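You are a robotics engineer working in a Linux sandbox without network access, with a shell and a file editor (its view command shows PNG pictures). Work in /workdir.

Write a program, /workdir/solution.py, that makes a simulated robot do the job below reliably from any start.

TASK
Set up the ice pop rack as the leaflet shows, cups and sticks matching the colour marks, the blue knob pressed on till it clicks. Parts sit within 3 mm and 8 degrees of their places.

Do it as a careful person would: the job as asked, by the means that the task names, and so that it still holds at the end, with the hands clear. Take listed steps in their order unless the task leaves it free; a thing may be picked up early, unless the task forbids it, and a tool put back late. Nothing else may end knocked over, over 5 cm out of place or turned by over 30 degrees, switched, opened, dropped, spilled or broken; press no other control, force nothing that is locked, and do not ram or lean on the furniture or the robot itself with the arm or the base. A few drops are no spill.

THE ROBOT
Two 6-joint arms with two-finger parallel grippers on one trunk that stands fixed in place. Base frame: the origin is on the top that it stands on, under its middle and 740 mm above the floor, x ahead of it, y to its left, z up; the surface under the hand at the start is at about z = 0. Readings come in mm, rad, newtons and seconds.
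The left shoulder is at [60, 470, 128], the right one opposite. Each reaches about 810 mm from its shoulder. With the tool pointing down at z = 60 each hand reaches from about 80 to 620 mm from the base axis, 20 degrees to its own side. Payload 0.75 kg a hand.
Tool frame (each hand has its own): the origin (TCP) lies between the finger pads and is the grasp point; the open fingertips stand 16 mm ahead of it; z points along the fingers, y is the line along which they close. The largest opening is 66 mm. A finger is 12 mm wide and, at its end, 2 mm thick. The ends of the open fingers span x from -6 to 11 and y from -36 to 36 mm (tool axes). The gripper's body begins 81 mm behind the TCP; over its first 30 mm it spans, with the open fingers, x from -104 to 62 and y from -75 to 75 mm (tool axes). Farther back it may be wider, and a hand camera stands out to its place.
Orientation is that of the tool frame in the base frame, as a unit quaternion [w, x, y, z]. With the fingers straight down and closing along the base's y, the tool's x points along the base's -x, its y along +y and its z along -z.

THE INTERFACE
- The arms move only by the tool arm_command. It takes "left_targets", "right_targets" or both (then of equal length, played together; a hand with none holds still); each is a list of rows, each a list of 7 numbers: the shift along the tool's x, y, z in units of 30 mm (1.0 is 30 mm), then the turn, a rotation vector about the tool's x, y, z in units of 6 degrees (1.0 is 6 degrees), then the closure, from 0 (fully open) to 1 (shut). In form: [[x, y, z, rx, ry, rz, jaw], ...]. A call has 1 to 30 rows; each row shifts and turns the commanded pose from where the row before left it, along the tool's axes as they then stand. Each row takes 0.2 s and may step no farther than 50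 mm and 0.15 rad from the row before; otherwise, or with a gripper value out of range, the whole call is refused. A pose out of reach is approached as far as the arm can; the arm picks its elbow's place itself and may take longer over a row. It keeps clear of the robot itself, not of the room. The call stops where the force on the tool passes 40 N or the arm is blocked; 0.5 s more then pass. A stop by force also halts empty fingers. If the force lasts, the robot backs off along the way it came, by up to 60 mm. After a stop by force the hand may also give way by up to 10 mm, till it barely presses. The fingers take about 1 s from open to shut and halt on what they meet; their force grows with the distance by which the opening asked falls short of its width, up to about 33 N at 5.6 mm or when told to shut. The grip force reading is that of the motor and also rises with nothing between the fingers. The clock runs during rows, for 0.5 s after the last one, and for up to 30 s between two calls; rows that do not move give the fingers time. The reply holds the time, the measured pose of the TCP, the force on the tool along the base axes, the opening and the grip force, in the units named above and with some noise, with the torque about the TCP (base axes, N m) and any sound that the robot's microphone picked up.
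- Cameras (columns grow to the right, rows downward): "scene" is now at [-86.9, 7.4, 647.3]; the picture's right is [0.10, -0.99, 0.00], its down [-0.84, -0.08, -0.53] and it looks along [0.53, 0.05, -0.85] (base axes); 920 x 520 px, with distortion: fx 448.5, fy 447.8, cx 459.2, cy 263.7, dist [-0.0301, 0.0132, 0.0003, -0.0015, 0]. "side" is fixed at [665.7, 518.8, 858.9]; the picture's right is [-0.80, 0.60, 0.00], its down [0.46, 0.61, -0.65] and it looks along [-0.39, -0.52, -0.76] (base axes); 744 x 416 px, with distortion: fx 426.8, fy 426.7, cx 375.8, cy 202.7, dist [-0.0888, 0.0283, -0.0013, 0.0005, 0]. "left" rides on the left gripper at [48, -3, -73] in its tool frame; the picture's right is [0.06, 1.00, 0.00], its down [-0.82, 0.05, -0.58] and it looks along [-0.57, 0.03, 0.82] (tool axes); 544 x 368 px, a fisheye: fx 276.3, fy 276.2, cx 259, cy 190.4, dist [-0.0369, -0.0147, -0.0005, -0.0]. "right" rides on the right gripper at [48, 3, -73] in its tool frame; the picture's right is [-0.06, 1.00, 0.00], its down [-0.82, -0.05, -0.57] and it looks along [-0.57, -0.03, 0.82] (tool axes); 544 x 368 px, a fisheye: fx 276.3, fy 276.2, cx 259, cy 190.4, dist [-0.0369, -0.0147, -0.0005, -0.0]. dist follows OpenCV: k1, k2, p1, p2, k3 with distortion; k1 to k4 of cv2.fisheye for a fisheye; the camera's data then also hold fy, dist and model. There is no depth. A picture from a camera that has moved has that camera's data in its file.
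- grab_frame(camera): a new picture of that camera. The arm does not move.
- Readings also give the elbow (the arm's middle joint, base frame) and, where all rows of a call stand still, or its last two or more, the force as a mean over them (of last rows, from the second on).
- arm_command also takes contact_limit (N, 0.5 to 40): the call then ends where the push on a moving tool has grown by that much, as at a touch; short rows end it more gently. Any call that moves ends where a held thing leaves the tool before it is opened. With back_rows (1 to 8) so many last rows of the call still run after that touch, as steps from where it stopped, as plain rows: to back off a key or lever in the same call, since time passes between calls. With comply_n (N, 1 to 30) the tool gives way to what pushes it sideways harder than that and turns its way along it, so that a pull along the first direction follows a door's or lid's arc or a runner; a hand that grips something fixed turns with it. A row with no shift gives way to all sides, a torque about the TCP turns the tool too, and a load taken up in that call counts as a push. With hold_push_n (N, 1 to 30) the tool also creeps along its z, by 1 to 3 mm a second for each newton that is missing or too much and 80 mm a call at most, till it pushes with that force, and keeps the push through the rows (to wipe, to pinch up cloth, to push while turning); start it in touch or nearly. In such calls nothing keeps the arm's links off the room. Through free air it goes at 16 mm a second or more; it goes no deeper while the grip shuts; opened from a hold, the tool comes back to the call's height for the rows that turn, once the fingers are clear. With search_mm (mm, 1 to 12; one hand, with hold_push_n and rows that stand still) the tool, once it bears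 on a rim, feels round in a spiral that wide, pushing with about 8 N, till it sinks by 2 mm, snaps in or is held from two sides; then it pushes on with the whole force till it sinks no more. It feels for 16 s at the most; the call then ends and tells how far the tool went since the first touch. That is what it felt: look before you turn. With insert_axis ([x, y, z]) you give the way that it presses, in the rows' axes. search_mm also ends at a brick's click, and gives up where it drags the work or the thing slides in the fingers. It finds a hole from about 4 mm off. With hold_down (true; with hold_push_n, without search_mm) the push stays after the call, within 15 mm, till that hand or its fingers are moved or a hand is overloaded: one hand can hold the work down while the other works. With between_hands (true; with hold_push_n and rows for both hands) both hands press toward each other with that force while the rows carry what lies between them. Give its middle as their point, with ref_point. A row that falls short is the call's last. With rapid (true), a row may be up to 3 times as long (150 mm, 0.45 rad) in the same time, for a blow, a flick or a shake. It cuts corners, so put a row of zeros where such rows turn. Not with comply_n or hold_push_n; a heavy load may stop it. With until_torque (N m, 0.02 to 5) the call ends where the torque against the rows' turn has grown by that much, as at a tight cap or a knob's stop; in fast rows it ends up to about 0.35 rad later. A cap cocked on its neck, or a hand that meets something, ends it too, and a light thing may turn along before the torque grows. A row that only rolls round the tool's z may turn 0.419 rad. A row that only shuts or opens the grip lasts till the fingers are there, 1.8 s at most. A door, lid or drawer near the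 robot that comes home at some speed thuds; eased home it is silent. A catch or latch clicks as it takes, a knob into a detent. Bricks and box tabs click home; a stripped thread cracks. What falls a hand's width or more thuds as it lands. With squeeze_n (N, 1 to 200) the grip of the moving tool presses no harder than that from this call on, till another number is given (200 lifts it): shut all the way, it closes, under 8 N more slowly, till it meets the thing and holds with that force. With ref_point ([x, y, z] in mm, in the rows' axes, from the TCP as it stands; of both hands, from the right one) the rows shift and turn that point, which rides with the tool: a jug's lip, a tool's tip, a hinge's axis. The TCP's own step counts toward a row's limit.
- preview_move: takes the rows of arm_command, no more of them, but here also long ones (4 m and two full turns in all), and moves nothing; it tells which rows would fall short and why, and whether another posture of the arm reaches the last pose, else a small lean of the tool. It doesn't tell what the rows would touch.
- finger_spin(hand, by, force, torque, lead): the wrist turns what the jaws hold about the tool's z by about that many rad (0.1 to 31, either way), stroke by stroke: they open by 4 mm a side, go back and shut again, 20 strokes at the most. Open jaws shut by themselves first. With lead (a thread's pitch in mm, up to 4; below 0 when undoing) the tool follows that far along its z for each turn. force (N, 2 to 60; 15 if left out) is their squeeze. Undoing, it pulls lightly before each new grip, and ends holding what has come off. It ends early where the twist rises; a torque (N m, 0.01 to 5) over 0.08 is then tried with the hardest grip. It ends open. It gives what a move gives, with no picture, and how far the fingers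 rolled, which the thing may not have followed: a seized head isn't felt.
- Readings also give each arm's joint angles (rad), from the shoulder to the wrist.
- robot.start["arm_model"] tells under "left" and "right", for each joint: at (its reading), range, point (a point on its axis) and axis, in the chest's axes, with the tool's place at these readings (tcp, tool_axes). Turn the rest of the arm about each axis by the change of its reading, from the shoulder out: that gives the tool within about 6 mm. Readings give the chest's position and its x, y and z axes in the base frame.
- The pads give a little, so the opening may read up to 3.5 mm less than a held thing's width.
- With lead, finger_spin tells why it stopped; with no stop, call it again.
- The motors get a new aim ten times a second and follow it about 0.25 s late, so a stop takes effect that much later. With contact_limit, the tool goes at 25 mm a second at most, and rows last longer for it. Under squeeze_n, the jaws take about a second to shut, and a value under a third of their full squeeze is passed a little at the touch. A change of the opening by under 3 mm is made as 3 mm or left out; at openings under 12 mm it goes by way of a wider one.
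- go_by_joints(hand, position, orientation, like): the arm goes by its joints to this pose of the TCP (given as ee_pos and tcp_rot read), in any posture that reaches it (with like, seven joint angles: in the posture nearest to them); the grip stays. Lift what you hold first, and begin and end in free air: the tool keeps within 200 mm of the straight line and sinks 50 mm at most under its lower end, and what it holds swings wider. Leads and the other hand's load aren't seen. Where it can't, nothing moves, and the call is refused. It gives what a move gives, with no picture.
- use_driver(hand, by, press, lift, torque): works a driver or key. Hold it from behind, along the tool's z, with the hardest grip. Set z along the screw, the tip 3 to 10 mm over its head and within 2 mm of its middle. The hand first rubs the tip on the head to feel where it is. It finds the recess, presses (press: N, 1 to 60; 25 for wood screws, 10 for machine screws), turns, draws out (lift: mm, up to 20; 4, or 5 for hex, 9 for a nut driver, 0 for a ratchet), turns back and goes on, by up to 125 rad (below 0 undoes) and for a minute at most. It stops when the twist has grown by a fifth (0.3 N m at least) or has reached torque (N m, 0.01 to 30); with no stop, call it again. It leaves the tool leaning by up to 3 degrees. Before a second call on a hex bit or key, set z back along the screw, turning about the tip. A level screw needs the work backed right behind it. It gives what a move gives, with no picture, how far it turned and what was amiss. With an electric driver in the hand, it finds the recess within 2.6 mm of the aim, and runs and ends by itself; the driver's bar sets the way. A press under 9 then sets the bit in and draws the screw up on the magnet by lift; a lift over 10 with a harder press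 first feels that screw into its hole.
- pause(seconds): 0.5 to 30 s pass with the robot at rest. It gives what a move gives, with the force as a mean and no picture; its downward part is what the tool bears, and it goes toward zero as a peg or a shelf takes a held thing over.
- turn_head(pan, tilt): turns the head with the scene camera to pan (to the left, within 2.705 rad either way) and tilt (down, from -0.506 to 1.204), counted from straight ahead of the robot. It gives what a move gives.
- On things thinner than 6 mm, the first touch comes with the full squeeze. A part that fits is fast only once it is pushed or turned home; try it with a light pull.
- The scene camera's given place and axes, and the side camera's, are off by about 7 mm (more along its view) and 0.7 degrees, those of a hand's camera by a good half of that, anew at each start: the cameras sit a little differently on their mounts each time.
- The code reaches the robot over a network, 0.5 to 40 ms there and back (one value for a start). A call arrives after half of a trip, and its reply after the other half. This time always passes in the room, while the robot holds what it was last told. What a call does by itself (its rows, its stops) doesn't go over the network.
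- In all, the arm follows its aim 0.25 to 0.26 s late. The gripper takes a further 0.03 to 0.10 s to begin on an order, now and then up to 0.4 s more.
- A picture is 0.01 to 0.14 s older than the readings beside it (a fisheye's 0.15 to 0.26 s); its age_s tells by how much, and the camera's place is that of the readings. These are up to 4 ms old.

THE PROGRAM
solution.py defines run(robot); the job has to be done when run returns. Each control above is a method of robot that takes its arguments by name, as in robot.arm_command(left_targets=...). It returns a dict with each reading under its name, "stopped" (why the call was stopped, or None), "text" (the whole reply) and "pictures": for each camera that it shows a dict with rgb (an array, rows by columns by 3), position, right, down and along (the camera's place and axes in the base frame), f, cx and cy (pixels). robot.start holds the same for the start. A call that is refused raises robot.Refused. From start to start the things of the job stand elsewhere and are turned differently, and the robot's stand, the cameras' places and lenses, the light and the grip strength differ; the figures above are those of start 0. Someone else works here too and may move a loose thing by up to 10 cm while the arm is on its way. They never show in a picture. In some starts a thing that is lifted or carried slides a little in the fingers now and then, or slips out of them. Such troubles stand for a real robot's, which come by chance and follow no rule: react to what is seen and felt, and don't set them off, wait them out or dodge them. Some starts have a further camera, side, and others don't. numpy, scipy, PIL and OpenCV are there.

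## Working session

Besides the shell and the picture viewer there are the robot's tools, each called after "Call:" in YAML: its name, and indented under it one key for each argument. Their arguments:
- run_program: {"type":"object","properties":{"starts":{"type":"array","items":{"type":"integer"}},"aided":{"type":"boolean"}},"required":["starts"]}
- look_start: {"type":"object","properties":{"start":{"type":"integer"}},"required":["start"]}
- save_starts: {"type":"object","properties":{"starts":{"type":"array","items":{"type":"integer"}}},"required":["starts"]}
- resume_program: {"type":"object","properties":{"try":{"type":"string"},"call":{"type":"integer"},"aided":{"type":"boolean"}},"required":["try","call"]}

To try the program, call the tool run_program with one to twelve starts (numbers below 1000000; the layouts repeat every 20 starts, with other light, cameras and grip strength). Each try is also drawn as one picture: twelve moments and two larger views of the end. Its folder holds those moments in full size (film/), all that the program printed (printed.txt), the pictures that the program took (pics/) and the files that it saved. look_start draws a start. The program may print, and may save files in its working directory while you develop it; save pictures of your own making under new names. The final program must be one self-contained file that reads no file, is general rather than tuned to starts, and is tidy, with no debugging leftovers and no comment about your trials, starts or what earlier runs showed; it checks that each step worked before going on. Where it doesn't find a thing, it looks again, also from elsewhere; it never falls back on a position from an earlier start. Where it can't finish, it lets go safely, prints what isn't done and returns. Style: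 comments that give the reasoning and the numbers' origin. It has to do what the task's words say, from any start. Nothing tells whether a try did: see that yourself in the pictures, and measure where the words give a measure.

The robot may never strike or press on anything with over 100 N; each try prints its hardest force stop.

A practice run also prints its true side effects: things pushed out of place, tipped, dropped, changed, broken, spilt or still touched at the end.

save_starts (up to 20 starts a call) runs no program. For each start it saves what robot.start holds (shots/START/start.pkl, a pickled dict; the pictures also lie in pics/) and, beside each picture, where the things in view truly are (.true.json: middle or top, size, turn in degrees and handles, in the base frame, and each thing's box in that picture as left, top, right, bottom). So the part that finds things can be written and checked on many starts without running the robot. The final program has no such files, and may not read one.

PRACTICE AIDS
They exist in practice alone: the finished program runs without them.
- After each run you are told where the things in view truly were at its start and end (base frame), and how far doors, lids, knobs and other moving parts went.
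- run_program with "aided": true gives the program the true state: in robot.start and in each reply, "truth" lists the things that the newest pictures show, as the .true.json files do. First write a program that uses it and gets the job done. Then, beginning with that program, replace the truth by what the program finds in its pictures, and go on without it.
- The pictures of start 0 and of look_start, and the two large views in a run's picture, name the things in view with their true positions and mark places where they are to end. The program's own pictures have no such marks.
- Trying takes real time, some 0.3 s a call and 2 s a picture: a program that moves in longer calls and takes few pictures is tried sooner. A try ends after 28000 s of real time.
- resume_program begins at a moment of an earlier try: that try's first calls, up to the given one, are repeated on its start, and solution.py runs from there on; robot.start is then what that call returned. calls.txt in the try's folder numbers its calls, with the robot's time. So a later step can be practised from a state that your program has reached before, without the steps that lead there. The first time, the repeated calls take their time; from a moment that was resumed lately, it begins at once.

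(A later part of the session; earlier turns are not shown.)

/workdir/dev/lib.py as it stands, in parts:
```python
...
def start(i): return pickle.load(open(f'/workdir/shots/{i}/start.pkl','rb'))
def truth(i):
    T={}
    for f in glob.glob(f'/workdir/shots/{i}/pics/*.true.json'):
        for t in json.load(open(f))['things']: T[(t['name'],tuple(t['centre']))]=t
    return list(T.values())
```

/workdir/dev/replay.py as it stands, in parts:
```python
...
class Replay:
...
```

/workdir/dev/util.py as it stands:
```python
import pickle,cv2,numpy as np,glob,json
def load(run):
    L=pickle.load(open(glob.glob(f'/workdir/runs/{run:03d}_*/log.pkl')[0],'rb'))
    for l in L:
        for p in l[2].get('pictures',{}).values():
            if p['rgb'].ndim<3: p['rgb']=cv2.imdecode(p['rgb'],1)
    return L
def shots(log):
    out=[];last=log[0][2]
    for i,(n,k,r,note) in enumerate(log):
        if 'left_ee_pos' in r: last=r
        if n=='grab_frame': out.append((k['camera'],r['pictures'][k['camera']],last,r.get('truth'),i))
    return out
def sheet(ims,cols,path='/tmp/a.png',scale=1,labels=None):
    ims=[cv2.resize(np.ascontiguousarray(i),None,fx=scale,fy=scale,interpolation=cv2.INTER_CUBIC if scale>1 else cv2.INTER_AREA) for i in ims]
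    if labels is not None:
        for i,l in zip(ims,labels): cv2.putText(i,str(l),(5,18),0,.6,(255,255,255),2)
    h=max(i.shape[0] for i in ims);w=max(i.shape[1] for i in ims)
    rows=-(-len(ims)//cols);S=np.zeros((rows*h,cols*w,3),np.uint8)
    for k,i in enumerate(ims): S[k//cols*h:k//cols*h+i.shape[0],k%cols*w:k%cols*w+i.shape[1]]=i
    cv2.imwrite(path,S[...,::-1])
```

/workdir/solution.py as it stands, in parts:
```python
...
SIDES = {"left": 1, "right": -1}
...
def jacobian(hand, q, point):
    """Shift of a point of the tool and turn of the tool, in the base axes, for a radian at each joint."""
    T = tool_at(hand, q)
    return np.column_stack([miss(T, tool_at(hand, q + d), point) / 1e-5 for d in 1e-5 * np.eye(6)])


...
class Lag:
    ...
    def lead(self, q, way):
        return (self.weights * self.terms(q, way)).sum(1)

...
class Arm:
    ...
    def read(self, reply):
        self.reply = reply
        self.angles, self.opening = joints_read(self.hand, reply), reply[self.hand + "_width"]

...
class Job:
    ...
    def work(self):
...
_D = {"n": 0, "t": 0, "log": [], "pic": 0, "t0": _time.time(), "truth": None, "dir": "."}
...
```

```bash
cd /workdir; cat dev/build.py dev/hooks.py dev/ed.py dev/replay.py dev/sh.py dev/grab.py dev/leads.py; ls dev runs
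```

```text
# python dev/build.py [final] [RUN:CALL] [extra.py]
import glob,sys,pickle
s=''.join(open(f).read() for f in sorted(glob.glob('/workdir/src/*.py')))
if 'final' in sys.argv: s=''.join(l for l in s.splitlines(True) if not l.rstrip().endswith('#D'))
else:
    s+=open('/workdir/dev/hooks.py').read()
    for a in sys.argv[1:]:
        if ':' in a:
            r,c=map(int,a.split(':'));S=pickle.load(open(glob.glob(f'/workdir/runs/{r:03d}_*/states.pkl')[0],'rb'))
            if c not in S: sys.exit(f'states: {list(S)}')
            s+=f'\nRESUME={S[c]!r}\n'
        elif a.endswith('.py'): s+='\n'+open(a).read()
compile(s,'solution','exec');open('/workdir/solution.py','w').write(s);print(len(s.splitlines()),'lines')


# ---------------------------------------------------------------- development only
import pickle as _pickle, time as _time, traceback as _tb, os as _os
np.set_printoptions(suppress=True, linewidth=200, precision=2)
_D = {"n": 0, "t": 0, "log": [], "pic": 0, "t0": _time.time(), "truth": None, "dir": "."}


def note(*a):
    print(f"[{_D['n']} {_D['t']:.0f}s]", *[f"{x:.2f}" if isinstance(x, float) else x for x in a], flush=True)


def show(name, sights):
    if not sights or _D["dir"] is None:
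        return
    v = sights[0].view
    k = 2 if v.fisheye else 1.5
    im = cv2.resize(v.rgb, None, fx=k, fy=k, interpolation=cv2.INTER_CUBIC)
    for s in sights:
        e = Edges(s, 3)
        if len(e.points):
            for p, b in zip(e.start, e.choose(s.seen, 1.0)[1]):
                cv2.circle(im, tuple(int(round(x)) for x in ((p + .5) * k - .5) * 8), 7, (255, 0, 255) if b < .3 else (0, 0, 255), -1, cv2.LINE_AA, 3)
    cv2.imwrite(f"{_D['dir']}/v{_D['n']:04d}_{name}.jpg", (im[::-1, ::-1] if v.fisheye else im)[..., ::-1], [1, 80])


def show_world(name, w, v, thing=None):
    ts = [t for t in w.known() if t.kind is not BATTENS and (not v.fisheye or norm(t.middle - v.T[:3, 3]) < 400)]
    show(name, [sight(v, t.kind.shape, t.T, w.covers(v, [t])) for t in ts])
    lost = [str(t) for t in w.loose if t.T is None and not t.held]
    if thing is not None and thing.T is not None:
        tr = [t for t in _D["truth"] or [] if t["name"].endswith(thing.kind.name)]
        tr = min(tr, key=lambda t: norm(thing.middle - t["centre"]), default=None)
        note(name, thing.middle, f"tilt {tilt(thing.T) / DEG:.0f}", *(["true off", thing.middle - tr["centre"], tr["tilt"]] if tr else []), *(["lost", lost] if lost else []))
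    else:
        note(name, "lost", lost)


class _Spy:
    def __init__(s, robot):
        s._r, s.start, s.Refused = robot, robot.start, robot.Refused
        s._add("start", {}, robot.start)

    def _add(s, n, k, r):
        d = {a: b for a, b in r.items() if a != "pictures"}
        d["pictures"] = {c: dict(p, rgb=cv2.imencode(".png", p["rgb"])[1]) for c, p in r.get("pictures", {}).items()}
        _D["log"].append((n, k, d, None))
        _D["t"] = r.get("time_s", _D["t"])
        if "truth" in r and n == "grab_frame":
            _D["truth"] = r["truth"]["things"] if isinstance(r["truth"], dict) else r["truth"]
        extra = [l for l in r.get("text", "").split("\n") if "sound" in l or "hear" in l or "microphone" in l]
        if extra:
            note("SOUND", extra)

    def __getattr__(s, n):
        def f(**k):
            _D["n"] += 1
            try:
                r = getattr(s._r, n)(**k)
            except s.Refused as e:
                note("REFUSED", n, e)
                _D["log"].append((n, k, {"refused": str(e)}, None))
                raise
            s._add(n, k, r)
            return r
        return f


def dev_begin(robot):
    return _Spy(robot)


def dev_end(job):
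    note("real", _time.time() - _D["t0"], "cpu", _time.process_time(), "pictures", sum(l[0] == "grab_frame" for l in _D["log"]))
    if _D["dir"] == ".":
        _pickle.dump(_D["log"], open("log.pkl", "wb"))


def dev_state(job):
    w = job.world
    seats = job.seats()
    return dict(arms=[(a.offsets, a.mount, a.lag.weights, a.lag.spread, a.aim, a.adrift, a.jaw) for a in job.arms],
                things=[(t.T, seats.index(t.home) if t.home else None) for t in [w.rack, w.leaflet, w.battens] + w.loose],
                marks=w.marks, table=w.table, head=job.head_error)


def dev_dump(job):
    _D.setdefault("states", {})[_D["n"]] = _pickle.dumps(dev_state(job))
    if _D["dir"] == ".":
        _pickle.dump(_D["states"], open("states.pkl", "wb"))


def dev_resume(job):
    if "RESUME" not in globals():
        return False
    s, w = _pickle.loads(RESUME), job.world
    w.marks, w.table, job.head_error = s["marks"], s["table"], s["head"]
    for a, v in zip(job.arms, s["arms"]):
        a.offsets, a.mount, a.lag.weights, a.lag.spread, a.aim, a.adrift, a.jaw = v
    for t, (T, h) in zip([w.rack, w.leaflet, w.battens] + w.loose, s["things"]):
        t.T, t.home = T, None if h is None else job.seats()[h]
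    if "EXPERIMENT" in globals():
        EXPERIMENT(job)
    return True
def sub(p,*pairs):
    p='/workdir/src/'+p+'.py';s=open(p).read()
    for a,b in pairs:
        assert s.count(a)==1,(p,a,s.count(a))
        s=s.replace(a,b)
    open(p,'w').write(s)
def span(p,a,b,new):
    p='/workdir/src/'+p+'.py';s=open(p).read()
    assert s.count(a)==1,(a,s.count(a))
    i=s.index(a);j=s.index(b,i) if b else len(s)
    open(p,'w').write(s[:i]+new+s[j:])
from lib import *
from lib import _D
class End(BaseException): pass
class Replay:
    class Refused(Exception): pass
    def __init__(s,run,upto=10**9):
        s.L=load(run);s.start=s.L[0][2];s.i=0;s.upto=upto
    def __getattr__(s,n):
        def f(**k):
            s.i+=1
            if s.i>=len(s.L) or s.i>s.upto: raise End('end')
            m,kk,r,_=s.L[s.i]
            if m!=n: raise End(f'differs at {s.i}: {n} vs {m}')
            if 'refused' in r: raise s.Refused(r['refused'])
            return r
        return f
def replay(run,upto=10**9,dir=None):
    _D['dir']=dir
    job=Job(dev_begin(Replay(run,upto)))
    try: job.work()
    except (End,Unfinished) as e: print('ENDED',repr(e))
    return job
# python dev/sh.py RUN from to [cols scale]  -> /tmp/a.png with the overlays of those calls
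import sys;from util import *
run,a,b=map(int,sys.argv[1:4]);cols=int(sys.argv[4]) if len(sys.argv)>4 else 3;sc=float(sys.argv[5]) if len(sys.argv)>5 else 1.5/cols
fs=[f for f in sorted(glob.glob(f'/workdir/runs/{run:03d}_*/v*.jpg')) if a<=int(f.split('/')[-1][1:5])<=b]
sheet([cv2.resize(cv2.imread(f)[...,::-1],(1088,736)) for f in fs],cols,scale=sc,labels=[f.split('/')[-1] for f in fs])
# views(run,calls) -> {call:(view in current lib's View, arm state, rack pose)} replayed with that run's own solution.py
from replay import *
import lib
def views(run,upto=10**9):
    src=open(glob.glob(f'/workdir/runs/{run:03d}_*/solution.py')[0]).read()
    G={'__name__':'sol'};exec(src,G);G['_D']['dir']=None;D=G['_D'];G['note']=lambda *a:None
    V={};ol=G['Job'].look
    def look(s,arm=None):
        v=ol(s,arm);V[D['n']]=dict(picture=v.picture,T=v.T,rack=s.world.rack.T,hand=arm and arm.hand,tool=arm and arm.tool,opening=arm and arm.opening,grip=arm and arm.load and arm.grip,load=arm and arm.load and (arm.load.kind.name,arm.load.colour),truth=D['truth'],
           things=[(t.kind.name,t.colour,t.T) for t in s.world.known()]);return v
    G['Job'].look=look
    job=G['Job'](G['dev_begin'](Replay(run,upto)))
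    try: job.work()
    except (End,G['Unfinished']): pass
    return V
def cached(run,upto=10**9):
    f=f'/tmp/views{run}.pkl'
    if not os.path.exists(f): pickle.dump(views(run,upto),open(f,'wb'))
    return pickle.load(open(f,'rb'))
def mk(d):
    v=View(d['picture'],[(fingers(round(d['opening']),1.0),d['tool'])] if d['hand'] else []);v.T=d['T'];return v
# python dev/leads.py RUN from to [RESUME run:call] : joint motion and lead for each call
import sys;from replay import *
import lib
from lib import _D
run,a,b=map(int,sys.argv[1:4])
src=open(glob.glob(f'/workdir/runs/{run:03d}_*/solution.py')[0]).read()
G={'__name__':'sol'};exec(src,G);G['_D']['dir']=None;_D=G['_D']
os_=G['Arm'].send
def send(s,aims,**o):
    a0=s.angles;m0=s.aim;r=os_(s,aims,**o)
    if a<=_D['n']<=b: print(_D['n'],s.hand[0],'daim',(1000*(s.aim-m0)).round(0),'dq',(1000*(s.angles-a0)).round(1),'lead',(1000*(s.aim-s.angles)).round(1),'F',s.reply[s.hand+'_contact_force'],'q2 %.2f'%s.angles[2],sys._getframe(1).f_code.co_name,sys._getframe(2).f_code.co_name)
    return r
G['Arm'].send=send
on=G['note'];G['note']=lambda *x:on(*x) if a<=_D['n']<=b and x[0]!='feel' else None
job=G['Job'](G['dev_begin'](Replay(run,b)))
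try: job.work()
except End: pass
for arm in job.arms: print(arm.lag.weights*1000)
dev:
basic.py
build.py
ed.py
geo.py
grab.py
hooks.py
kin0.py
leads.py
lib.py
m1.py
m10.py
m11.py
m12.py
m2.py
m3.py
m4.py
m5.py
m6.py
m7.py
m8.py
m9.py
obs3.pkl
replay.py
sh.py
t_plan.py
t_survey.py
util.py

runs:
002_start0
003_start1
004_start15
005_start1
006_start1
007_start1
008_start1
009_start1
010_start1
```

```bash
cd /workdir; grep -v "feel" runs/010_start1/printed.txt | cut -c1-220 | head -150
```

```text
[0 402s] ===== the guide [234.89 -55.75  18.29] 0 [('right', 56, 0, np.float64(1.5))]
[2 406s] hover [235.08 -55.97  19.92] tilt 0 true off [-1.92 -1.97  1.92] 0
[2 406s] seen off by [-0.24  0.14  1.63  0.53 -0.14 -0.27]
[4 408s] near [234.9  -55.7   19.47] tilt 0 true off [-2.1  -1.7   1.47] 0
[4 408s] seen off by [ 0.22 -0.23 -0.45 -0.08 -0.06  0.11]
[8 412s] at grasp [ 0.64  0.84  2.45 -0.05 -0.12  0.18]
[10 414s] width 55.60 [-0.92 -0.73 -0.5   0.28  0.    0.02]
[13 420s] grip [-0.26 -0.05 -0.32 -0.14  0.02  0.01] 0.80 0.80
[13 420s] holder [0. 0. 0. 0. 0. 0.] 0.00
[16 423s] grip [ 0.    0.   -0.01 -0.02  0.01  0.  ] 0.81 0.81
[16 423s] holder [0. 0. 0. 0. 0. 0.] 0.00
[16 423s] error [ 0.19  0.35 -0.42  0.03 -0.2   0.06]
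[20 427s] down [-0.39  0.18 11.15] [3.3, 3.7, 4.4]
[21 428s] down [0.38 0.74 8.51] [14.5, 18.2, -0.2]
[25 431s] down [-0.17  0.24  2.17] [-0.4, -0.9, 12.6]
[28 434s] holder [ 0.04 -0.52  1.92 -0.07  0.06 -0.03] 0.92
[28 434s] check the guide [ 0.04 -0.52  1.92 -0.07  0.06 -0.03] True
[28 434s] ===== the knob [107.17   4.    11.02] 0 [('right', 26, 0, np.float64(0.0))]
[30 438s] hover [110.     2.51   9.4 ] tilt 1 true off [-1.    0.51 -3.6 ] 0
[30 438s] seen off by [-2.96  1.14 -1.62  1.48 -0.58 -0.01]
[32 440s] near [109.97   2.33   9.75] tilt 4 true off [-1.03  0.33 -3.25] 0
[32 440s] seen off by [-0.14 -0.47  0.33  2.86 -0.73 -0.02]
[36 444s] at grasp [-0.16  0.62  1.39  0.44 -0.11 -0.23]
[37 445s] width 24.20 [-0.49  0.06  2.34  0.2  -0.01 -0.14]
[40 452s] grip [ 0.12 -0.36 -1.59 -0.96  0.52  0.05] 0.61 0.64
[40 452s] holder [-0.57 -0.26  1.87 -0.09 -0.03  0.07] 0.92
[42 453s] grip [-0.42  0.19 -0.52  1.02 -7.43  0.12] 0.61 0.67
[42 453s] holder [-0.25  0.05  1.67 -0.32 -0.05  0.19] 0.94
[42 453s] error [-1.13 -1.44 -0.67 -4.78  5.68  0.16]
[45 456s] grip [ 0.11 -0.18 -0.14  0.86  0.13  0.35] 0.67 0.68
[45 456s] holder [-0.04  0.02  1.8  -0.17 -0.04 -0.05] 0.95
[45 456s] error [-0.46  0.43  1.01  0.57  0.76  0.93]
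[48 459s] down [-0.17 -0.23  7.92] [20.6, 26.0, 4.2]
[48 459s] down [-0.17 -0.23  7.92] [20.6, 26.0, 4.2]
[53 464s] down [ 0.14 -0.83  5.95] [16.6, 21.8, 4.6]
[54 464s] press 2 [ 0.   -0.81  5.34] [18.8, 23.7, 5.4]  head pan, tilt: [0.007, 1.025]
[55 465s] press 5 [-0.12 -0.55  0.05] [20.0, 26.3, 5.4]  head pan, tilt: [0.007, 1.025]
[56 466s] press 8 [-0.1  -0.41 -0.1 ] [19.7, 25.0, 6.1]  head pan, tilt: [0.007, 1.025]
[57 466s] press 11 [-0.16 -0.34 -0.27] [19.3, 23.2, 7.4]  head pan, tilt: [0.007, 1.025]
[58 467s] press 14 [-0.15 -0.2  -0.32] [17.5, 22.2, 7.9]  head pan, tilt: [0.007, 1.025]
[59 468s] press 17 [-0.15 -0.06 -0.51] [16.1, 21.7, 10.9]  head pan, tilt: [0.007, 1.025]
[60 468s] press 20 [-0.16 -0.06 -0.56] [16.2, 20.1, 11.9]  head pan, tilt: [0.007, 1.025]
[61 469s] press 23 [-0.08  0.01 -0.6 ] [16.3, 18.3, 14.7]  head pan, tilt: [0.007, 1.025]
[62 470s] press 26 [-0.08  0.01 -0.67] [14.0, 18.0, 16.0]  head pan, tilt: [0.007, 1.025]
[63 471s] press 29 [-0.    0.07 -0.74] [13.6, 17.3, 16.9]  head pan, tilt: [0.007, 1.025]
[64 471s] press 32 [ 0.13 -0.07 -0.78] [13.0, 16.2, 19.1]  head pan, tilt: [0.007, 1.025]
[65 472s] press 35 [ 0.14 -0.36 -0.94] [12.3, 14.4, 19.5]  head pan, tilt: [0.007, 1.025]
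[66 473s] SOUND ['heard: snap']
[66 473s] press 38 [-0.2  -0.29 -1.95] [10.5, 13.0, 22.0]  heard: snap
[70 477s] holder [-0.33 -0.35  2.59 -0.18  0.04  0.04] 0.94
[70 477s] check the knob [ 1.9   0.75 -4.31 -0.91  4.58 -0.04] 0.80
[70 477s] CHECK FAILED 0.80
[70 477s] ===== the knob [378.34 -53.18 105.97] 0 [('right', 26, 0, np.float64(0.0))]
[72 479s] hover [378.36 -52.8  104.8 ] tilt 1 true off [-1.64 -2.8  -3.2 ] 0
[72 479s] seen off by [ 0.28 -0.32 -1.17  0.08  0.17  0.  ]
[74 481s] near [378.46 -52.62 105.3 ] tilt 3 true off [-1.54 -2.62 -2.7 ] 0
[74 481s] seen off by [-0.07 -0.6   0.49  1.83 -0.55 -0.01]
[78 485s] at grasp [-0.27  0.58  0.14 -0.05  0.04 -0.06]
[79 486s] width 24.20 [ 0.31  0.08  0.14 -0.05  0.04 -0.17]
[80 488s] SOUND ['heard: pop']
[82 489s] grip [ 0.43 -0.24 -1.83  0.58 -6.97  0.01] 0.65 0.70
[82 489s] holder [-0.64 -0.38  2.21 -0.15 -0.03 -0.  ] 0.92
[88 496s] grip [ 0.04 -0.01 -0.1   0.26 -0.02  0.04] 0.68 0.69
[88 496s] holder [-0.55 -0.19  2.23 -0.2  -0.04  0.06] 0.94
[88 496s] error [-1.28 -0.6  -3.89 -0.05  0.56  1.06]
[93 500s] grip [-0.05 -0.03  0.04  0.1  -0.26  0.  ] 0.72 0.72
[93 500s] holder [-0.43 -0.19  1.28 -0.12  0.01 -0.13] 0.95
[93 500s] error [ 0.8  -0.1  -1.1   0.02  0.26 -0.7 ]
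[96 503s] down [ 0.45 -2.45  7.73] [20.2, 26.4, 4.7]
[96 503s] down [ 0.45 -2.45  7.73] [20.2, 26.4, 4.7]
[98 505s] down [-0.32 -1.32  3.56] [20.0, 26.1, 4.9]
[99 506s] press 2 [-0.53 -1.21  2.95] [19.3, 26.1, 5.2]  head pan, tilt: [0.007, 1.025]
[100 506s] press 5 [-0.6  -1.16  0.6 ] [19.9, 26.0, 3.8]  head pan, tilt: [0.007, 1.025]
[101 507s] press 8 [-0.66 -1.09  0.37] [19.2, 25.4, 6.3]  head pan, tilt: [0.007, 1.025]
[102 508s] press 11 [-0.65 -0.97  0.28] [18.9, 23.5, 6.8]  head pan, tilt: [0.007, 1.025]
[103 509s] press 14 [-0.7  -0.77  0.12] [17.5, 21.9, 8.6]  head pan, tilt: [0.007, 1.025]
[104 509s] press 17 [-0.77 -0.85  0.09] [16.0, 21.7, 9.9]  head pan, tilt: [0.007, 1.025]
[105 510s] press 20 [-0.76 -0.87  0.01] [14.8, 20.5, 12.3]  head pan, tilt: [0.007, 1.025]
[106 511s] press 23 [-0.76 -1.02 -0.07] [13.9, 19.7, 13.5]  head pan, tilt: [0.007, 1.025]
[107 511s] press 26 [-0.72 -1.18 -0.14] [13.2, 17.9, 16.4]  head pan, tilt: [0.007, 1.025]
[108 512s] press 29 [-0.73 -1.19 -0.19] [13.4, 17.5, 15.8]  head pan, tilt: [0.007, 1.025]
[109 513s] press 32 [-0.72 -1.07 -0.27] [12.6, 17.9, 17.5]  head pan, tilt: [0.007, 1.025]
[110 514s] press 35 [-0.79 -1.02 -0.43] [12.6, 16.1, 19.2]  head pan, tilt: [0.007, 1.025]
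[111 514s] SOUND ['heard: snap']
[111 514s] press 38 [-0.78 -0.6  -1.33] [8.2, 12.5, 19.7]  heard: snap
[115 518s] holder [-0.62 -0.38  2.2  -0.1   0.02  0.  ] 0.94
[115 518s] check the knob [ 0.44  0.13 -2.4   2.41 -2.36 -0.05] 0.78
[115 518s] ===== the red stick [ 462.   -283.52   46.91] 108 [('right', 24, 20, np.float64(0.8))]
[117 522s] hover [ 463.86 -281.35   45.63] tilt 0 true off [-4.14 -1.35 -2.37] 0
[117 522s] seen off by [-1.1  -2.59 -1.26 -0.06  0.02  4.06]
[119 524s] near [ 463.98 -280.5    45.73] tilt 0 true off [-4.02 -0.5  -2.27] 0
[119 524s] seen off by [ 0.07 -0.74  0.1  -0.15 -0.01  0.96]
[123 528s] at grasp [-0.81  0.31  1.21  0.02 -0.02  0.08]
[124 530s] width 22.90 [-0.93 -0.32  1.49 -0.32  0.04  0.01]
[127 536s] grip [ 0.82 -0.36 -2.55 -0.4   0.88 -0.67] 0.70 0.69
[127 536s] holder [-0.24  0.31  0.95  0.13  0.03  0.15] 0.87
[133 542s] grip [-0.58 -0.2   0.56  0.37  0.51  1.25] 0.66 0.66
[133 542s] holder [-0.51 -0.75  1.8   0.26  0.07 -0.03] 0.90
[133 542s] error [-0.81 -1.08  2.09  0.64 -0.2   1.23]
[137 545s] grip [-0.15 -0.06  0.27 -0.06  0.2   0.11] 0.63 0.64
[137 545s] holder [-0.25 -0.36  1.55  0.19  0.07 -0.11] 0.90
[137 545s] error [-0.14  0.21 -0.26  0.67 -0.11  0.69]
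[142 550s] down [ 0.82  0.53 53.84] [17.2, 24.1, 11.1]
[148 556s] grip [-0.07  0.04  0.28 -0.2  -0.1  -0.74] 0.66 0.66
[148 556s] holder [-0.51 -0.44  2.03  0.28  0.07  0.01] 0.91
[148 556s] error [-0.7  -1.26 -6.71 -0.74  0.53 -0.59]
[153 560s] grip [ 0.02  0.02 -0.02 -0.1  -0.   -0.15] 0.67 0.67
[153 560s] holder [-0.38 -0.14  1.25  0.15  0.02  0.01] 0.90
[153 560s] error [  0.79   0.05 -14.69  -0.93   0.61  -1.16]
[158 565s] grip [ 0.68  0.08  2.52  0.01 -0.88 -0.07] 0.70 0.70
[158 565s] holder [-0.56 -1.03  1.41  0.21  0.08 -0.11] 0.86
[158 565s] error [ 1.84 -0.28  4.36 -0.63 -0.54 -0.09]
[162 569s] down [-2.78 -2.75 45.41] [15.4, 24.0, 6.0]
[167 573s] down [-0.75 -3.65  8.05] [16.3, 23.8, 4.3]
[170 576s] down [-2.21 -3.08 -1.07] [19.0, 27.9, 3.1]
[173 579s] holder [ 0.46 -1.3   1.36  0.11  0.03 -0.08] 0.91
[173 579s] check the red stick [ 0.32  2.83 -4.12  2.04 -0.3  -1.33] 0.87
[173 579s] CHECK FAILED 0.87
[173 579s] ===== the red stick [376.57  39.56 124.37] 108 [('left', 24, -110, np.float64(1.3)), ('left', 24, 50, np.float64(9.1)), ('left', 24, 10, np.float64(0.2))]
[176 594s] hover [378.26  50.03  77.59] tilt 0 true off [-1.74 -5.97 -2.41] 0
[176 594s] seen off by [ -0.02  -2.42 -30.7  126.13  -4.67   9.16]
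[176 594s] ===== the red stick [378.26  50.03  77.59] 108 [('left', 24, 10, np.float64(0.8))]
[178 597s] hover [378.64  50.92  77.06] tilt 0 true off [-1.36 -5.08 -2.94] 0
[178 597s] seen off by [ 0.21  1.08 -0.53 -0.25 -0.21  0.35]
[180 599s] near [378.95  50.82  77.91] tilt 0 true off [-1.05 -5.18 -2.09] 0
[180 599s] seen off by [ 0.34 -0.33  0.85  0.33  0.05 -0.27]
[184 603s] at grasp [-0.3   0.29  0.09  0.26  0.17  0.1 ]
[185 604s] width 22.90 [ 0.15  0.6   2.03 -0.06  0.36  0.4 ]
[188 608s] grip [ 0.13  0.1  -1.69  0.28  0.85 -0.31] 0.73 0.73
[188 608s] holder [ 0.15 -0.37  2.29  0.24  0.03  0.14] 0.87
[190 609s] grip [ 0.02 -0.05 -0.12 -0.03 -0.12  0.2 ] 0.72 0.72
[190 609s] holder [ 0.23 -0.28  2.14  0.14 -0.01  0.03] 0.91
[190 609s] error [ 0.34  0.35 -0.1  -0.06 -0.16  0.42]
[195 614s] down [-0.63 -0.41 47.98] [12.5, -16.2, 4.9]
[200 619s] down [-0.02 -0.71  7.66] [2.9, -2.3, 5.8]
[202 620s] down [ 0.41 -0.05 -0.23] [2.0, -3.2, 4.8]
[205 624s] holder [ 0.36  2.91  5.43  0.54 -0.03  0.22] 0.84
[205 624s] check the red stick [ 0.16 -3.46 -7.31 -6.12  0.38  0.06] 0.84
[205 624s] CHECK FAILED 0.84
[205 624s] ===== the red stick [379.01  53.29  77.71] 108 [('left', 24, 10, np.float64(0.7))]
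[207 626s] hover lost ['the red stick']
[207 626s] ===== the red stick [ 241.28 -371.88   47.7 ] 108 [('right', 24, 20, np.float64(0.7))]
[210 635s] hover [ 242.94 -369.15   44.  ] tilt 0 true off [-4.06  0.85 -4.  ] 0 lost ['the red stick']
[210 635s] seen off by [ 0.17 -3.01 -3.69 -0.25 -0.19  2.89]
[212 637s] near [ 243.5  -368.68   44.6 ] tilt 0 true off [-3.5   1.32 -3.4 ] 0 lost ['the red stick']
[212 637s] seen off by [-0.08 -0.64  0.6  -0.11  0.17  0.11]
[216 641s] at grasp [-0.07  0.37  0.62  0.18 -0.11  0.02]
[217 642s] width 22.90 [-0.18 -0.21  0.72  0.17 -0.09 -0.03]
[220 649s] grip [ 0.09 -0.44 -2.24 -0.32  1.91 -0.55] 0.62 0.62
[220 649s] holder [-0.95  0.61 -0.26  0.04  0.03 -0.34] 0.50
```

```bash
cd /workdir; grep -v "feel" runs/009_start1/printed.txt | cut -c1-200 | head -120; cat dev/t_plan.py; cat dev/lib.py
```

```text
[11 30s] mount left [ 1.73  1.76  0.56 -0.06  0.24 -0.21] [0.73 0.83 0.79 0.83 0.68 0.62]
[11 30s] rack [-5.78  0.34 -3.98 -1.9   0.53 -2.33] 0.76
[11 30s] rack [-0.54  0.6   1.86  0.36  0.15  0.15] 0.77
[11 30s] rack [ 0.12  1.01 -1.04  0.07  0.04 -0.38] 0.73
[18 51s] mount right [ 6.5   2.08  0.79  0.14  0.11 -0.03] [0.8  0.81 0.74 0.69 0.72 0.6 ]
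[18 51s] rack [ 0.82 -2.25 -5.54  0.65  1.56 -0.33] 0.79
[18 51s] rack [-0.13  1.68  2.29  0.54 -0.02 -0.16] 0.77
[18 51s] rack [ 0.22  1.05 -0.95  0.02 -0.06  0.2 ] 0.80
[18 51s] offsets [377.52 -53.33] [-0.55  0.3  -0.38 -0.05 -2.22 -0.23 -1.32 -0.7  -0.31  0.09  0.43  1.77 -1.91] 
 [[-0.58 -0.27  0.46  0.14 -0.83 -0.08]
 [ 0.28 -0.44 -1.19  0.63  0.1  -0.25]
 [ 0.21  0.7   0.88  0.46  0.6   0.38]
 [-0.88  0.16  0.23 -0.18 -0.89 -0.01]
 [ 1.12  0.4  -1.1  -0.37  0.58  0.37]
 [-0.09 -0.49  0.99 -0.31  0.39 -0.29]]
[18 51s] head [ 0.08 -3.53 -2.39 -0.28  0.28  0.25] [np.float64(0.7996834133684)]
[18 51s] survey lost []
[18 51s] ===== the red cup [212.65 391.09  35.81] 108 [('left', 52, 0, np.float64(1.1))]
[21 69s] hover [208.83 387.62  36.96] tilt 1 true off [-0.17 -2.38 -0.04] 0
[21 69s] seen off by [-1.91 -3.82  1.18 -1.51 -0.03  1.47]
[23 71s] near [209.28 387.71  36.91] tilt 0 true off [ 0.28 -2.29 -0.09] 0
[23 71s] seen off by [ 0.12 -0.12 -0.05  0.6  -0.38  0.07]
[26 74s] at grasp [ 0.8   0.59  0.12  0.04 -0.15  0.05]
[27 75s] width 50.70 [ 1.08  0.49  0.52  0.04 -0.15  0.3 ]
[30 82s] grip [ 0.12 -0.03  3.17  0.58 -1.44  0.25] 0.70 0.70
[30 82s] holder [-0.2  -0.13  0.91 -0.01  0.06  0.04] 0.78
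[35 88s] grip [ 0.05 -0.02 -0.03 -0.14  0.27 -0.15] 0.68 0.68
[35 88s] holder [0.2  0.28 1.26 0.21 0.07 0.17] 0.76
[35 88s] error [-0.28 -0.6   0.   -0.08  0.38 -0.4 ]
[39 92s] down [-0.36  0.2  51.84] [15.7, -21.3, 5.3]
[44 96s] down [0.36 0.08 7.85] [1.9, -3.6, 5.1]
[48 100s] down [ 0.14 -0.09  0.64] [6.0, -5.2, 13.6]
[51 103s] holder [0.27 0.1  1.69 0.01 0.1  0.21] 0.75
[51 103s] check the red cup [ 0.03  0.77  0.79  0.05 -1.1   0.3 ] 0.82
[51 103s] ===== the yellow cup [168.45 256.93  35.32] 70 [('left', 52, 10, np.float64(1.4))]
[53 108s] hover [168.18 258.56  36.59] tilt 2 true off [-0.82 -2.44 -0.41] 0
[53 108s] seen off by [-0.26  2.34  1.26 -1.33  0.73 -0.18]
[55 110s] near [168.59 259.08  37.06] tilt 0 true off [-0.41 -1.92  0.06] 0
[55 110s] seen off by [ 0.28 -0.26  0.48  1.34  0.08 -0.15]
[59 113s] at grasp [-1.19 -0.33  0.6  -0.07  0.05 -0.16]
[60 115s] width 50.70 [-0.66  0.13  1.2  -0.18 -0.03 -0.31]
[63 122s] grip [ 0.05  0.1  -0.22 -0.57  0.46  0.18] 0.69 0.69
[63 122s] holder [ 0.49  0.43 -0.28 -0.19  0.13 -0.06] 0.73
[65 123s] grip [ 0.03  0.01 -0.03 -0.17  0.   -0.07] 0.69 0.69
[65 123s] holder [ 0.44 -0.26  0.02 -0.07 -0.06  0.1 ] 0.70
[65 123s] error [-0.59 -1.17  1.57 -0.13 -0.11  0.13]
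[68 126s] down [-0.11 -0.32 53.84] [16.8, -21.1, 4.5]
[72 130s] down [ 0.52 -0.19  8.11] [2.7, -3.5, 6.0]
[76 134s] down [ 0.73 -0.73  1.92] [4.7, -4.9, 13.8]
[79 137s] holder [ 0.97 -0.25  1.26 -0.05 -0.11  0.09] 0.70
[79 137s] check the yellow cup [ 0.1  -0.33  1.11 -0.2  -0.45  0.19] 0.78
[79 137s] ===== the green cup [306.69 393.54  37.64] 32 [('left', 52, 20, np.float64(1.7))]
[81 141s] hover [305.8  392.51  37.72] tilt 0 true off [ 0.8  -3.49  0.72] 0
[81 141s] seen off by [-0.89 -0.18  0.08  0.04  0.7  -0.2 ]
[83 143s] near [306.19 392.26  37.6 ] tilt 0 true off [ 1.19 -3.74  0.6 ] 0
[83 143s] seen off by [ 0.16 -0.37 -0.11 -0.12  0.06  0.13]
[88 148s] at grasp [ 1.06  0.38  0.87  0.06 -0.34 -0.08]
[89 150s] width 51.00 [ 0.5   0.64  1.17  0.06 -0.1  -0.22]
[92 156s] grip [-0.36 -0.05 -0.2   0.43  0.05  0.55] 0.59 0.59
[92 156s] holder [ 0.42  0.31 -0.3  -0.19  0.   -0.23] 0.73
[94 158s] grip [ 0.05  0.01 -0.03 -0.05  0.07 -0.03] 0.59 0.59
[94 158s] holder [ 0.45  0.19  0.06 -0.01  0.25 -0.1 ] 0.68
[94 158s] error [-0.53 -0.96  1.96 -0.24  0.11  0.05]
[97 161s] down [-0.05 -0.27 52.99] [14.5, -21.8, 2.9]
[101 165s] down [-0.33 -0.25  8.18] [2.3, -4.0, 6.6]
[104 167s] down [-0.06 -1.21  2.29] [6.1, -8.4, 14.6]
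[107 170s] holder [ 0.38  0.19  0.69 -0.04 -0.22 -0.03] 0.67
[107 170s] check the green cup [-0.61  0.01  1.06  0.19  0.16  0.64] 0.84
[107 170s] ===== the yellow cup [122.56 171.97  35.69] -32 [('left', 52, -30, np.float64(2.5))]
[109 177s] hover [123.74 174.46  37.67] tilt 0 true off [-0.26 -0.54  0.67] 0
[109 177s] seen off by [-0.76  2.12  2.    0.22  1.17 -0.67]
[111 179s] near [124.38 174.69  37.22] tilt 1 true off [ 0.38 -0.31  0.22] 0
[111 179s] seen off by [ 0.18  0.12 -0.45  0.84  0.08 -0.05]
[115 183s] at grasp [-0.7   0.22 -0.37  0.25 -0.15 -0.01]
[116 184s] width 50.70 [-0.81  0.09 -0.09  0.11 -0.07 -0.04]
[121 200s] grip [ 0.04  0.09 -0.96  0.43 -0.54  0.1 ] 0.87 0.87
[121 200s] holder [ 0.46 -0.77  0.67 -0.42 -0.57  0.13] 0.83
[123 202s] grip [ 0.   -0.   -0.04  0.11 -0.12  0.04] 0.87 0.87
[123 202s] holder [ 0.4  -1.2   0.98 -0.48 -0.63  0.01] 0.85
[123 202s] error [-1.12 -0.84 -0.81 -0.52  0.08  0.03]
[127 206s] down [-1.32 -0.91 53.32] [17.5, -24.6, 2.9]
[131 210s] down [ 0.09 -0.8   8.17] [1.9, -2.2, 5.3]
[138 216s] down [-1.21  0.31  1.92] [4.2, -5.2, 14.0]
[141 219s] holder [ 0.7   0.32  1.42 -0.47 -0.47  0.12] 0.84
[141 219s] check the yellow cup [ 0.83 -0.83  0.19 -0.18  0.47  0.15] 0.80
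[141 219s] ===== the green cup [129.35  77.27  36.94] -70 [('right', 52, 0, np.float64(1.1))]
[144 231s] hover [128.46  77.36  37.57] tilt 1 true off [-0.54 -0.64  0.57] 0
[144 231s] seen off by [ 0.26  1.55  0.63 -1.04  0.1   0.02]
[146 233s] near [129.14  76.7   37.47] tilt 2 true off [ 0.14 -1.3   0.47] 0
[146 233s] seen off by [-0.31 -0.38 -0.11 -0.32  0.66  0.07]
[149 236s] at grasp [ 0.86  0.26  0.32  0.27 -0.17 -0.16]
[150 237s] width 51.00 [ 0.86  0.29  0.4   0.39 -0.17 -0.16]
[152 242s] stop stopped in row 12 (right hand): the held thing left the tool; the commanded pose is now the measured one
[152 242s] SLIPPED 
[155 248s] survey lost []
[155 248s] ===== the green cup [161.97 132.82  12.43] -70 [('left', 52, -60, np.float64(6.0)), ('right', 52, 0, np.float64(1.0))]
[157 259s] hover [161.19 131.21  11.58] tilt 83 true off [ 0.19 -1.79 -1.42] 84
[157 259s] seen off by [-1.6   0.61 -1.49  0.1  -0.75  0.11]
[159 261s] near [161.78 131.72  12.66] tilt 83 true off [ 0.78 -1.28 -0.34] 84
[159 261s] seen off by [ 0.09 -1.    0.48 -0.04 -0.92 -0.53]
[164 266s] at grasp [-0.67  3.31 -0.36  0.2   0.03 -0.37]
[168 270s] width 51.00 [ 0.34  0.19 -0.17 -0.8  -0.03  0.04]
[172 280s] grip [-1.17  0.04 -0.89  1.04 -0.08  0.04] 0.70 0.70
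[179 287s] set down 1.09
[181 290s] ===== the green cup [  89.5  -141.73   38.09] -70 [('right', 52, 0, np.float64(1.0))]
[184 300s] hover [  88.78 -140.37   37.69] tilt 0 true off [-3.22 -0.37  0.69] 0
[184 300s] seen off by [ 1.29 -0.29 -0.39 -0.83 -0.02 -0.35]
[186 302s] near [  89.74 -139.96   36.73] tilt 1 true off [-2.26  0.04 -0.27] 0
[186 302s] seen off by [-0.27 -0.08 -0.97 -1.17  0.54 -0.2 ]
[190 306s] at grasp [ 0.65 -0.68  1.    0.2   0.08 -0.12]
[191 308s] width 50.70 [ 0.75 -0.59  1.11  0.2   0.08 -0.12]
[194 314s] grip [-0.16  0.01 -0.72 -0.78  1.03 -0.21] 0.58 0.59
[194 314s] holder [ 0.67 -1.34  0.07  0.32  0.11 -0.15] 0.79
[196 316s] grip [-0.05 -0.03  0.08  0.29  0.31  0.18] 0.59 0.59
[196 316s] holder [ 0.21 -1.02  0.33  0.28 -0.15 -0.07] 0.78
[196 316s] error [-1.01  1.8   1.38  0.2   0.07  0.55]
[199 319s] down [ 0.14  0.06 54.06] [2.6, 2.4, 6.0]
[203 323s] down [-0.51  0.29  7.18] [-0.1, 1.4, 6.5]
[205 324s] down [-0.42 -0.12  1.06] [3.8, 4.4, 14.1]
[208 328s] holder [ 0.22 -0.84  0.37  0.13 -0.52 -0.05] 0.78
import sys,time
from lib import *
from t_survey import NAMES
RACKS={0:(327,-50),1:(378,-51),2:(380,-50),3:(380,50),4:(330,0),5:(380,-50),6:(380,-50),7:(330,-100),8:(380,-50),9:(380,-50),10:(380,-50),11:(380,-50),12:(380,-50),13:(380,-150),14:(330,50),15:(380,50),16:(380,50),17:(330,0),18:(380,50),19:(380,0)}
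class Rb: 
    def __init__(s,st): s.start=st
def world(i):
    s=start(i);w=World()
    v=View(s['pictures']['scene'],[(STAND,np.eye(4))]+[b for h in SIDES for b in arm_bodies(h,joints_read(h,s),66)])
    w.find_table(v);w.find_rack(v);w.find_leaflet(v);w.update(v);w.rack.T=pose((*RACKS[i],74))
    for t in w.pops+[w.knob,w.guide]: t.T=None
    for t in truth(i):
        k=next((v for n,v in NAMES.items() if t['name'].endswith(n)),None)
        if k is None: continue
        if 'rest' in k:
            x=min([x for x in w.rests if x.kind.name==k],key=lambda x:60 if x.T is None else norm(x.middle-t['centre']))
        else: x=next(x for x in w.loose if x.kind.name==k and x.T is None and (k not in('cup','stick') or t['name'].startswith(x.colour)))
        R=rot_z((t['yaw']-90)*DEG)@rot_x(t['tilt']*DEG);x.T=pose(t['centre']-R@x.kind.hull.middle,R)
    return w,[Arm(Rb(s),h) for h in SIDES]
if __name__=='__main__':
  for i in map(int,sys.argv[1:]):
    w,arms=world(i);out=[];t0=time.time()
    seats=[(CUP,c,y,12,w.rack) for c,y in zip(w.marks,SLOTS)]+[(GUIDE,'pale',0,20,w.rack),(KNOB,'blue',0,46,w.guide)]+[(STICK,c,y,48,w.guide) for c,y in zip(w.marks,SLOTS)]
    for kind,c,y,z,holder in seats:
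        ts=[t for t in w.loose if t.kind is kind and t.colour==c and not t.home];T=w.rack.T@pose((0,y,z))
        t=max(ts,key=lambda t:t.middle[1])
        r=best_route(w,arms,t,Place(w,t,T,holder))
        out.append(kind.name[0]+':'+('NONE' if not r else '>'.join(f"{c.arm.hand[0]}{c.grasp.width}@{c.grasp.lean/DEG:.0f}" for c in r[1])+f'({r[0]:.0f})'))
        t.T=T;t.home=True
    print(i,f'{time.time()-t0:.0f}s',*out,flush=True)
import os; os.environ["OPENBLAS_NUM_THREADS"]="1"
import glob as _g
for _f in sorted(_g.glob('/workdir/src/*.py')): exec(compile(open(_f).read(),_f,'exec'))
exec(open('/workdir/dev/hooks.py').read());_D['dir']=None
from util import *
np.set_printoptions(suppress=True,linewidth=200,precision=2)
def overlay(sights,scale=2,flip=True,crop=None):
    v=sights[0][0];im=cv2.resize(v.rgb,None,fx=scale,fy=scale,interpolation=cv2.INTER_CUBIC)
    for s in sights:
        e=Edges(s,3)
        if not len(e.points): continue
        g,b=e.choose(s.seen,1.0)
        for p,bb in zip(e.start,b):
            cv2.circle(im,tuple(int(round(x)) for x in ((p+.5)*scale-.5)*8),7,(255,0,255) if bb<.3 else (0,0,255),-1,cv2.LINE_AA,3)
    if crop is not None: im=im[max(0,int(crop[1]*scale)):int(crop[3]*scale),max(0,int(crop[0]*scale)):int(crop[2]*scale)]
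    return im[::-1,::-1] if flip and v.fisheye else im
def painted(v):
    col=dict(table=(0,90,90),pale=(220,220,220),wood=(150,90,20),red=(255,0,0),yellow=(255,255,0),green=(0,255,0),blue=(0,80,255))
    return sum(v.paint(c)[...,None]*np.array(k) for c,k in col.items()).clip(0,255).astype(np.uint8)
from basic import q2R
def read_pose(r,h): return pose(r[h+'_ee_pos'],Rotation.from_quat(np.roll(r[h+'_tcp_rot'],-1)).as_matrix())
def start(i): return pickle.load(open(f'/workdir/shots/{i}/start.pkl','rb'))
def truth(i):
    T={}
    for f in glob.glob(f'/workdir/shots/{i}/pics/*.true.json'):
        for t in json.load(open(f))['things']: T[(t['name'],tuple(t['centre']))]=t
    return list(T.values())
```

```bash
cd /workdir/dev; cat > m13.py <<'EOF'
import sys;from replay import *
run=int(sys.argv[1])
src=open(glob.glob(f'/workdir/runs/{run:03d}_*/solution.py')[0]).read()
G={'__name__':'sol'};exec(src,G);G['_D']['dir']=None;_D=G['_D'];G['note']=lambda *a:None
os_=G['Arm'].send;R=[]
def send(s,aims,**o):
    r=os_(s,aims,**o)
    if r: R.append((_D['n'],s.hand,s.angles,s.aim-s.angles,np.r_[s.reply[s.hand+'_contact_force'],np.array(s.reply[s.hand+'_torque'])*1000]))
    return r
G['Arm'].send=send
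job=G['Job'](G['dev_begin'](Replay(run)))
try: job.work()
except End: pass
pickle.dump(R,open(f'/tmp/R{run}.pkl','wb'))
for h in SIDES:
    rr=[r for r in R if r[1]==h]
    tau=np.array([-jacobian(h,r[2],(0,0,0)).T@r[4] for r in rr])/1000;lead=np.array([r[3] for r in rr])
    for j in range(6):
        A=np.c_[lead[:,j],np.ones(len(rr))];x=np.linalg.lstsq(A,tau[:,j],rcond=None)[0]
        print(h,j,x,'res',np.std(A@x-tau[:,j]).round(3),'range',tau[:,j].min().round(2),tau[:,j].max().round(2))
for r in R:
    if 53<=r[0]<=67: print(r[0],r[3]*1000,-jacobian(r[1],r[2],(0,0,0)).T@r[4]/1000)
EOF
time python m13.py 10
```

```text
Traceback (most recent call last):
  File "/workdir/dev/m13.py", line 12, in <module>
    try: job.work()
         ~~~~~~~~^^
  File "<string>", line 1759, in work
  File "<string>", line 1730, in work_on
  File "<string>", line 1668, in put
sol.Unfinished: the red stick doesn't go in

real	0m21.127s
user	0m20.577s
sys	0m0.406s
```

```bash
cd /workdir/dev; sed -i "s/^except End: pass/except (End,G['Unfinished']): pass/" m13.py; time python m13.py 10
```

```text
left 0 [63.01  0.22] res 0.306 range -0.76 0.65
left 1 [36.79  2.04] res 2.035 range -3.73 3.0
left 2 [342.78  -2.84] res 2.289 range -5.97 5.88
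left 3 [10.84 -0.1 ] res 0.124 range -0.32 0.17
left 4 [-180.54   -0.79] res 2.178 range -3.92 4.62
left 5 [0.99 0.01] res 0.026 range -0.05 0.06
right 0 [57.65  0.04] res 0.796 range -2.62 3.61
right 1 [95.41  4.11] res 3.575 range -4.72 18.49
right 2 [181.65   3.87] res 3.319 range -6.34 9.06
right 3 [39.86 -0.08] res 0.364 range -2.12 0.79
right 4 [-35.53   1.47] res 3.474 range -6.4 6.71
right 5 [10.03 -0.03] res 0.053 range -0.55 0.17
53 [  5.4  -42.8   -2.11   1.04   5.23   4.  ] [0.11 2.26 5.79 0.   5.11 0.  ]
54 [  5.87 -46.27   8.98   1.06  -2.39   4.33] [ 0.46  2.69  6.49  0.09  5.64 -0.01]
55 [  5.43 -45.33  -0.49   2.77   5.11   4.2 ] [ 0.12  2.92  7.23  0.    6.24 -0.  ]
56 [  5.3  -40.79   1.04   3.02   3.48   2.14] [ 0.41  3.24  7.23  0.13  5.95 -0.01]
57 [  5.91 -35.1    0.51   1.68   3.87   1.82] [0.81 3.96 7.39 0.28 5.64 0.  ]
58 [  5.74 -30.32   1.96   2.02   2.11   1.59] [0.36 4.15 7.18 0.13 5.21 0.  ]
59 [  5.83 -22.16  -3.     1.7    6.11   1.64] [-0.07  5.75  7.89 -0.04  4.93 -0.01]
60 [  5.68 -18.    -0.42   2.09   3.83   3.28] [0.47 6.23 7.95 0.16 4.65 0.  ]
61 [  5.78 -15.31   4.78   1.4   -1.32   3.21] [ 1.11  7.65  8.46  0.41  4.29 -0.01]
62 [ 5.28 -8.93  3.4   2.76 -0.13  2.72] [ 0.26  8.29  8.55  0.1   3.93 -0.05]
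63 [ 5.63 -2.9   2.59  1.41  0.12  2.95] [ 0.26  8.75  8.69  0.1   3.76 -0.  ]
64 [ 4.65 -0.27  7.94  3.44 -4.41  1.92] [ 0.37  9.86  9.06  0.16  3.45 -0.01]
65 [ 5.22  4.12  9.77  2.09 -5.16  2.36] [ 0.6  10.06  8.85  0.11  3.09  0.04]
66 [ 6.48  6.01 13.02  0.42 -9.28  3.48] [ 0.31 11.26  9.06  0.05  2.51 -0.  ]
67 [  5.45 -45.29  -1.29   2.78   4.17   0.81] [ 0.6  -0.55  3.84  0.29  4.11  0.06]
real	0m18.432s
user	0m18.143s
sys	0m0.342s
```

```bash
cd /workdir/dev; cat > m14.py <<'EOF'
from lib import *
for i in range(20):
    c=np.array([t['centre'] for t in truth(i) if 'leaflet' not in t['name']]);s=start(i)
    print(i,c.min(0)[:2],c.max(0)[:2],list(s['pictures']),sorted({t['name'].replace('red ','').replace('green ','').replace('yellow ','') for t in truth(i)}))
ims=[]
for i in (0,1,3,5,8,13):
    s=start(i);ims.append(s['pictures']['scene']['rgb'])
sheet(ims,2,scale=0.9)
EOF
python m14.py
```

```text
0 [  75. -384.] [451. 429.] ['scene', 'right', 'left', 'side'] ['ice pop cup', 'ice pop stick', 'lock knob', 'stick guide', 'stick rest']
1 [ 111. -370.] [486. 396.] ['scene', 'right', 'left', 'side'] ['cup rest', 'ice pop cup', 'ice pop stick', 'lock knob', 'stick guide']
2 [ 140. -425.] [492. 420.] ['scene', 'right', 'left', 'side'] ['cup rest', 'ice pop cup', 'ice pop stick', 'lock knob', 'stick guide']
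3 [  52. -317.] [548. 361.] ['scene', 'right', 'left', 'side'] ['ice pop cup', 'ice pop stick', 'lock knob', 'stick guide', 'stick rest', 'wooden rest']
4 [  59. -369.] [438. 492.] ['scene', 'right', 'left', 'side'] ['ice pop cup', 'ice pop stick', 'lock knob', 'stick guide', 'stick rest', 'wooden rest']
5 [ 128. -403.] [586. 434.] ['scene', 'right', 'left', 'side'] ['ice pop cup', 'ice pop stick', 'lock knob', 'stick guide', 'stick rest']
6 [  72. -378.] [565. 404.] ['scene', 'right', 'left', 'side'] ['cup rest', 'ice pop cup', 'ice pop stick', 'lock knob', 'stick guide', 'stick rest']
7 [  70. -483.] [486. 421.] ['scene', 'right', 'left', 'side'] ['cup rest', 'ice pop cup', 'ice pop stick', 'lock knob', 'stick guide']
8 [  75. -416.] [478. 435.] ['scene', 'right', 'left', 'side'] ['ice pop cup', 'ice pop stick', 'lock knob', 'stick guide', 'stick rest', 'wooden rest']
9 [  83. -465.] [494. 397.] ['scene', 'right', 'left', 'side'] ['ice pop cup', 'ice pop stick', 'lock knob', 'stick guide', 'stick rest']
10 [  94. -420.] [560. 433.] ['scene', 'right', 'left', 'side'] ['cup rest', 'ice pop cup', 'ice pop stick', 'lock knob', 'stick guide']
11 [ 121. -435.] [488. 454.] ['scene', 'right', 'left', 'side'] ['ice pop cup', 'ice pop stick', 'lock knob', 'stick guide', 'stick rest']
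12 [  65. -406.] [530. 289.] ['scene', 'right', 'left', 'side'] ['ice pop cup', 'ice pop stick', 'lock knob', 'stick guide', 'stick rest']
13 [  81. -536.] [482. 250.] ['scene', 'right', 'left', 'side'] ['ice pop cup', 'ice pop stick', 'lock knob', 'stick guide', 'stick rest']
14 [   8. -347.] [485. 544.] ['scene', 'right', 'left', 'side'] ['ice pop cup', 'ice pop stick', 'lock knob', 'stick guide', 'stick rest']
15 [  74. -313.] [511. 309.] ['scene', 'right', 'left', 'side'] ['ice pop cup', 'ice pop stick', 'lock knob', 'stick guide', 'stick rest', 'wooden rest']
16 [ 154. -319.] [546. 481.] ['scene', 'right', 'left', 'side'] ['cup rest', 'ice pop cup', 'ice pop stick', 'lock knob', 'stick guide']
17 [  92. -340.] [448. 478.] ['scene', 'right', 'left', 'side'] ['ice pop cup', 'ice pop stick', 'lock knob', 'stick guide', 'stick rest']
18 [ 127. -325.] [506. 509.] ['scene', 'right', 'left', 'side'] ['ice pop cup', 'ice pop stick', 'lock knob', 'stick guide', 'stick rest']
19 [ 123. -349.] [503. 466.] ['scene', 'right', 'left', 'side'] ['cup rest', 'ice pop cup', 'ice pop stick', 'lock knob', 'stick guide']
```

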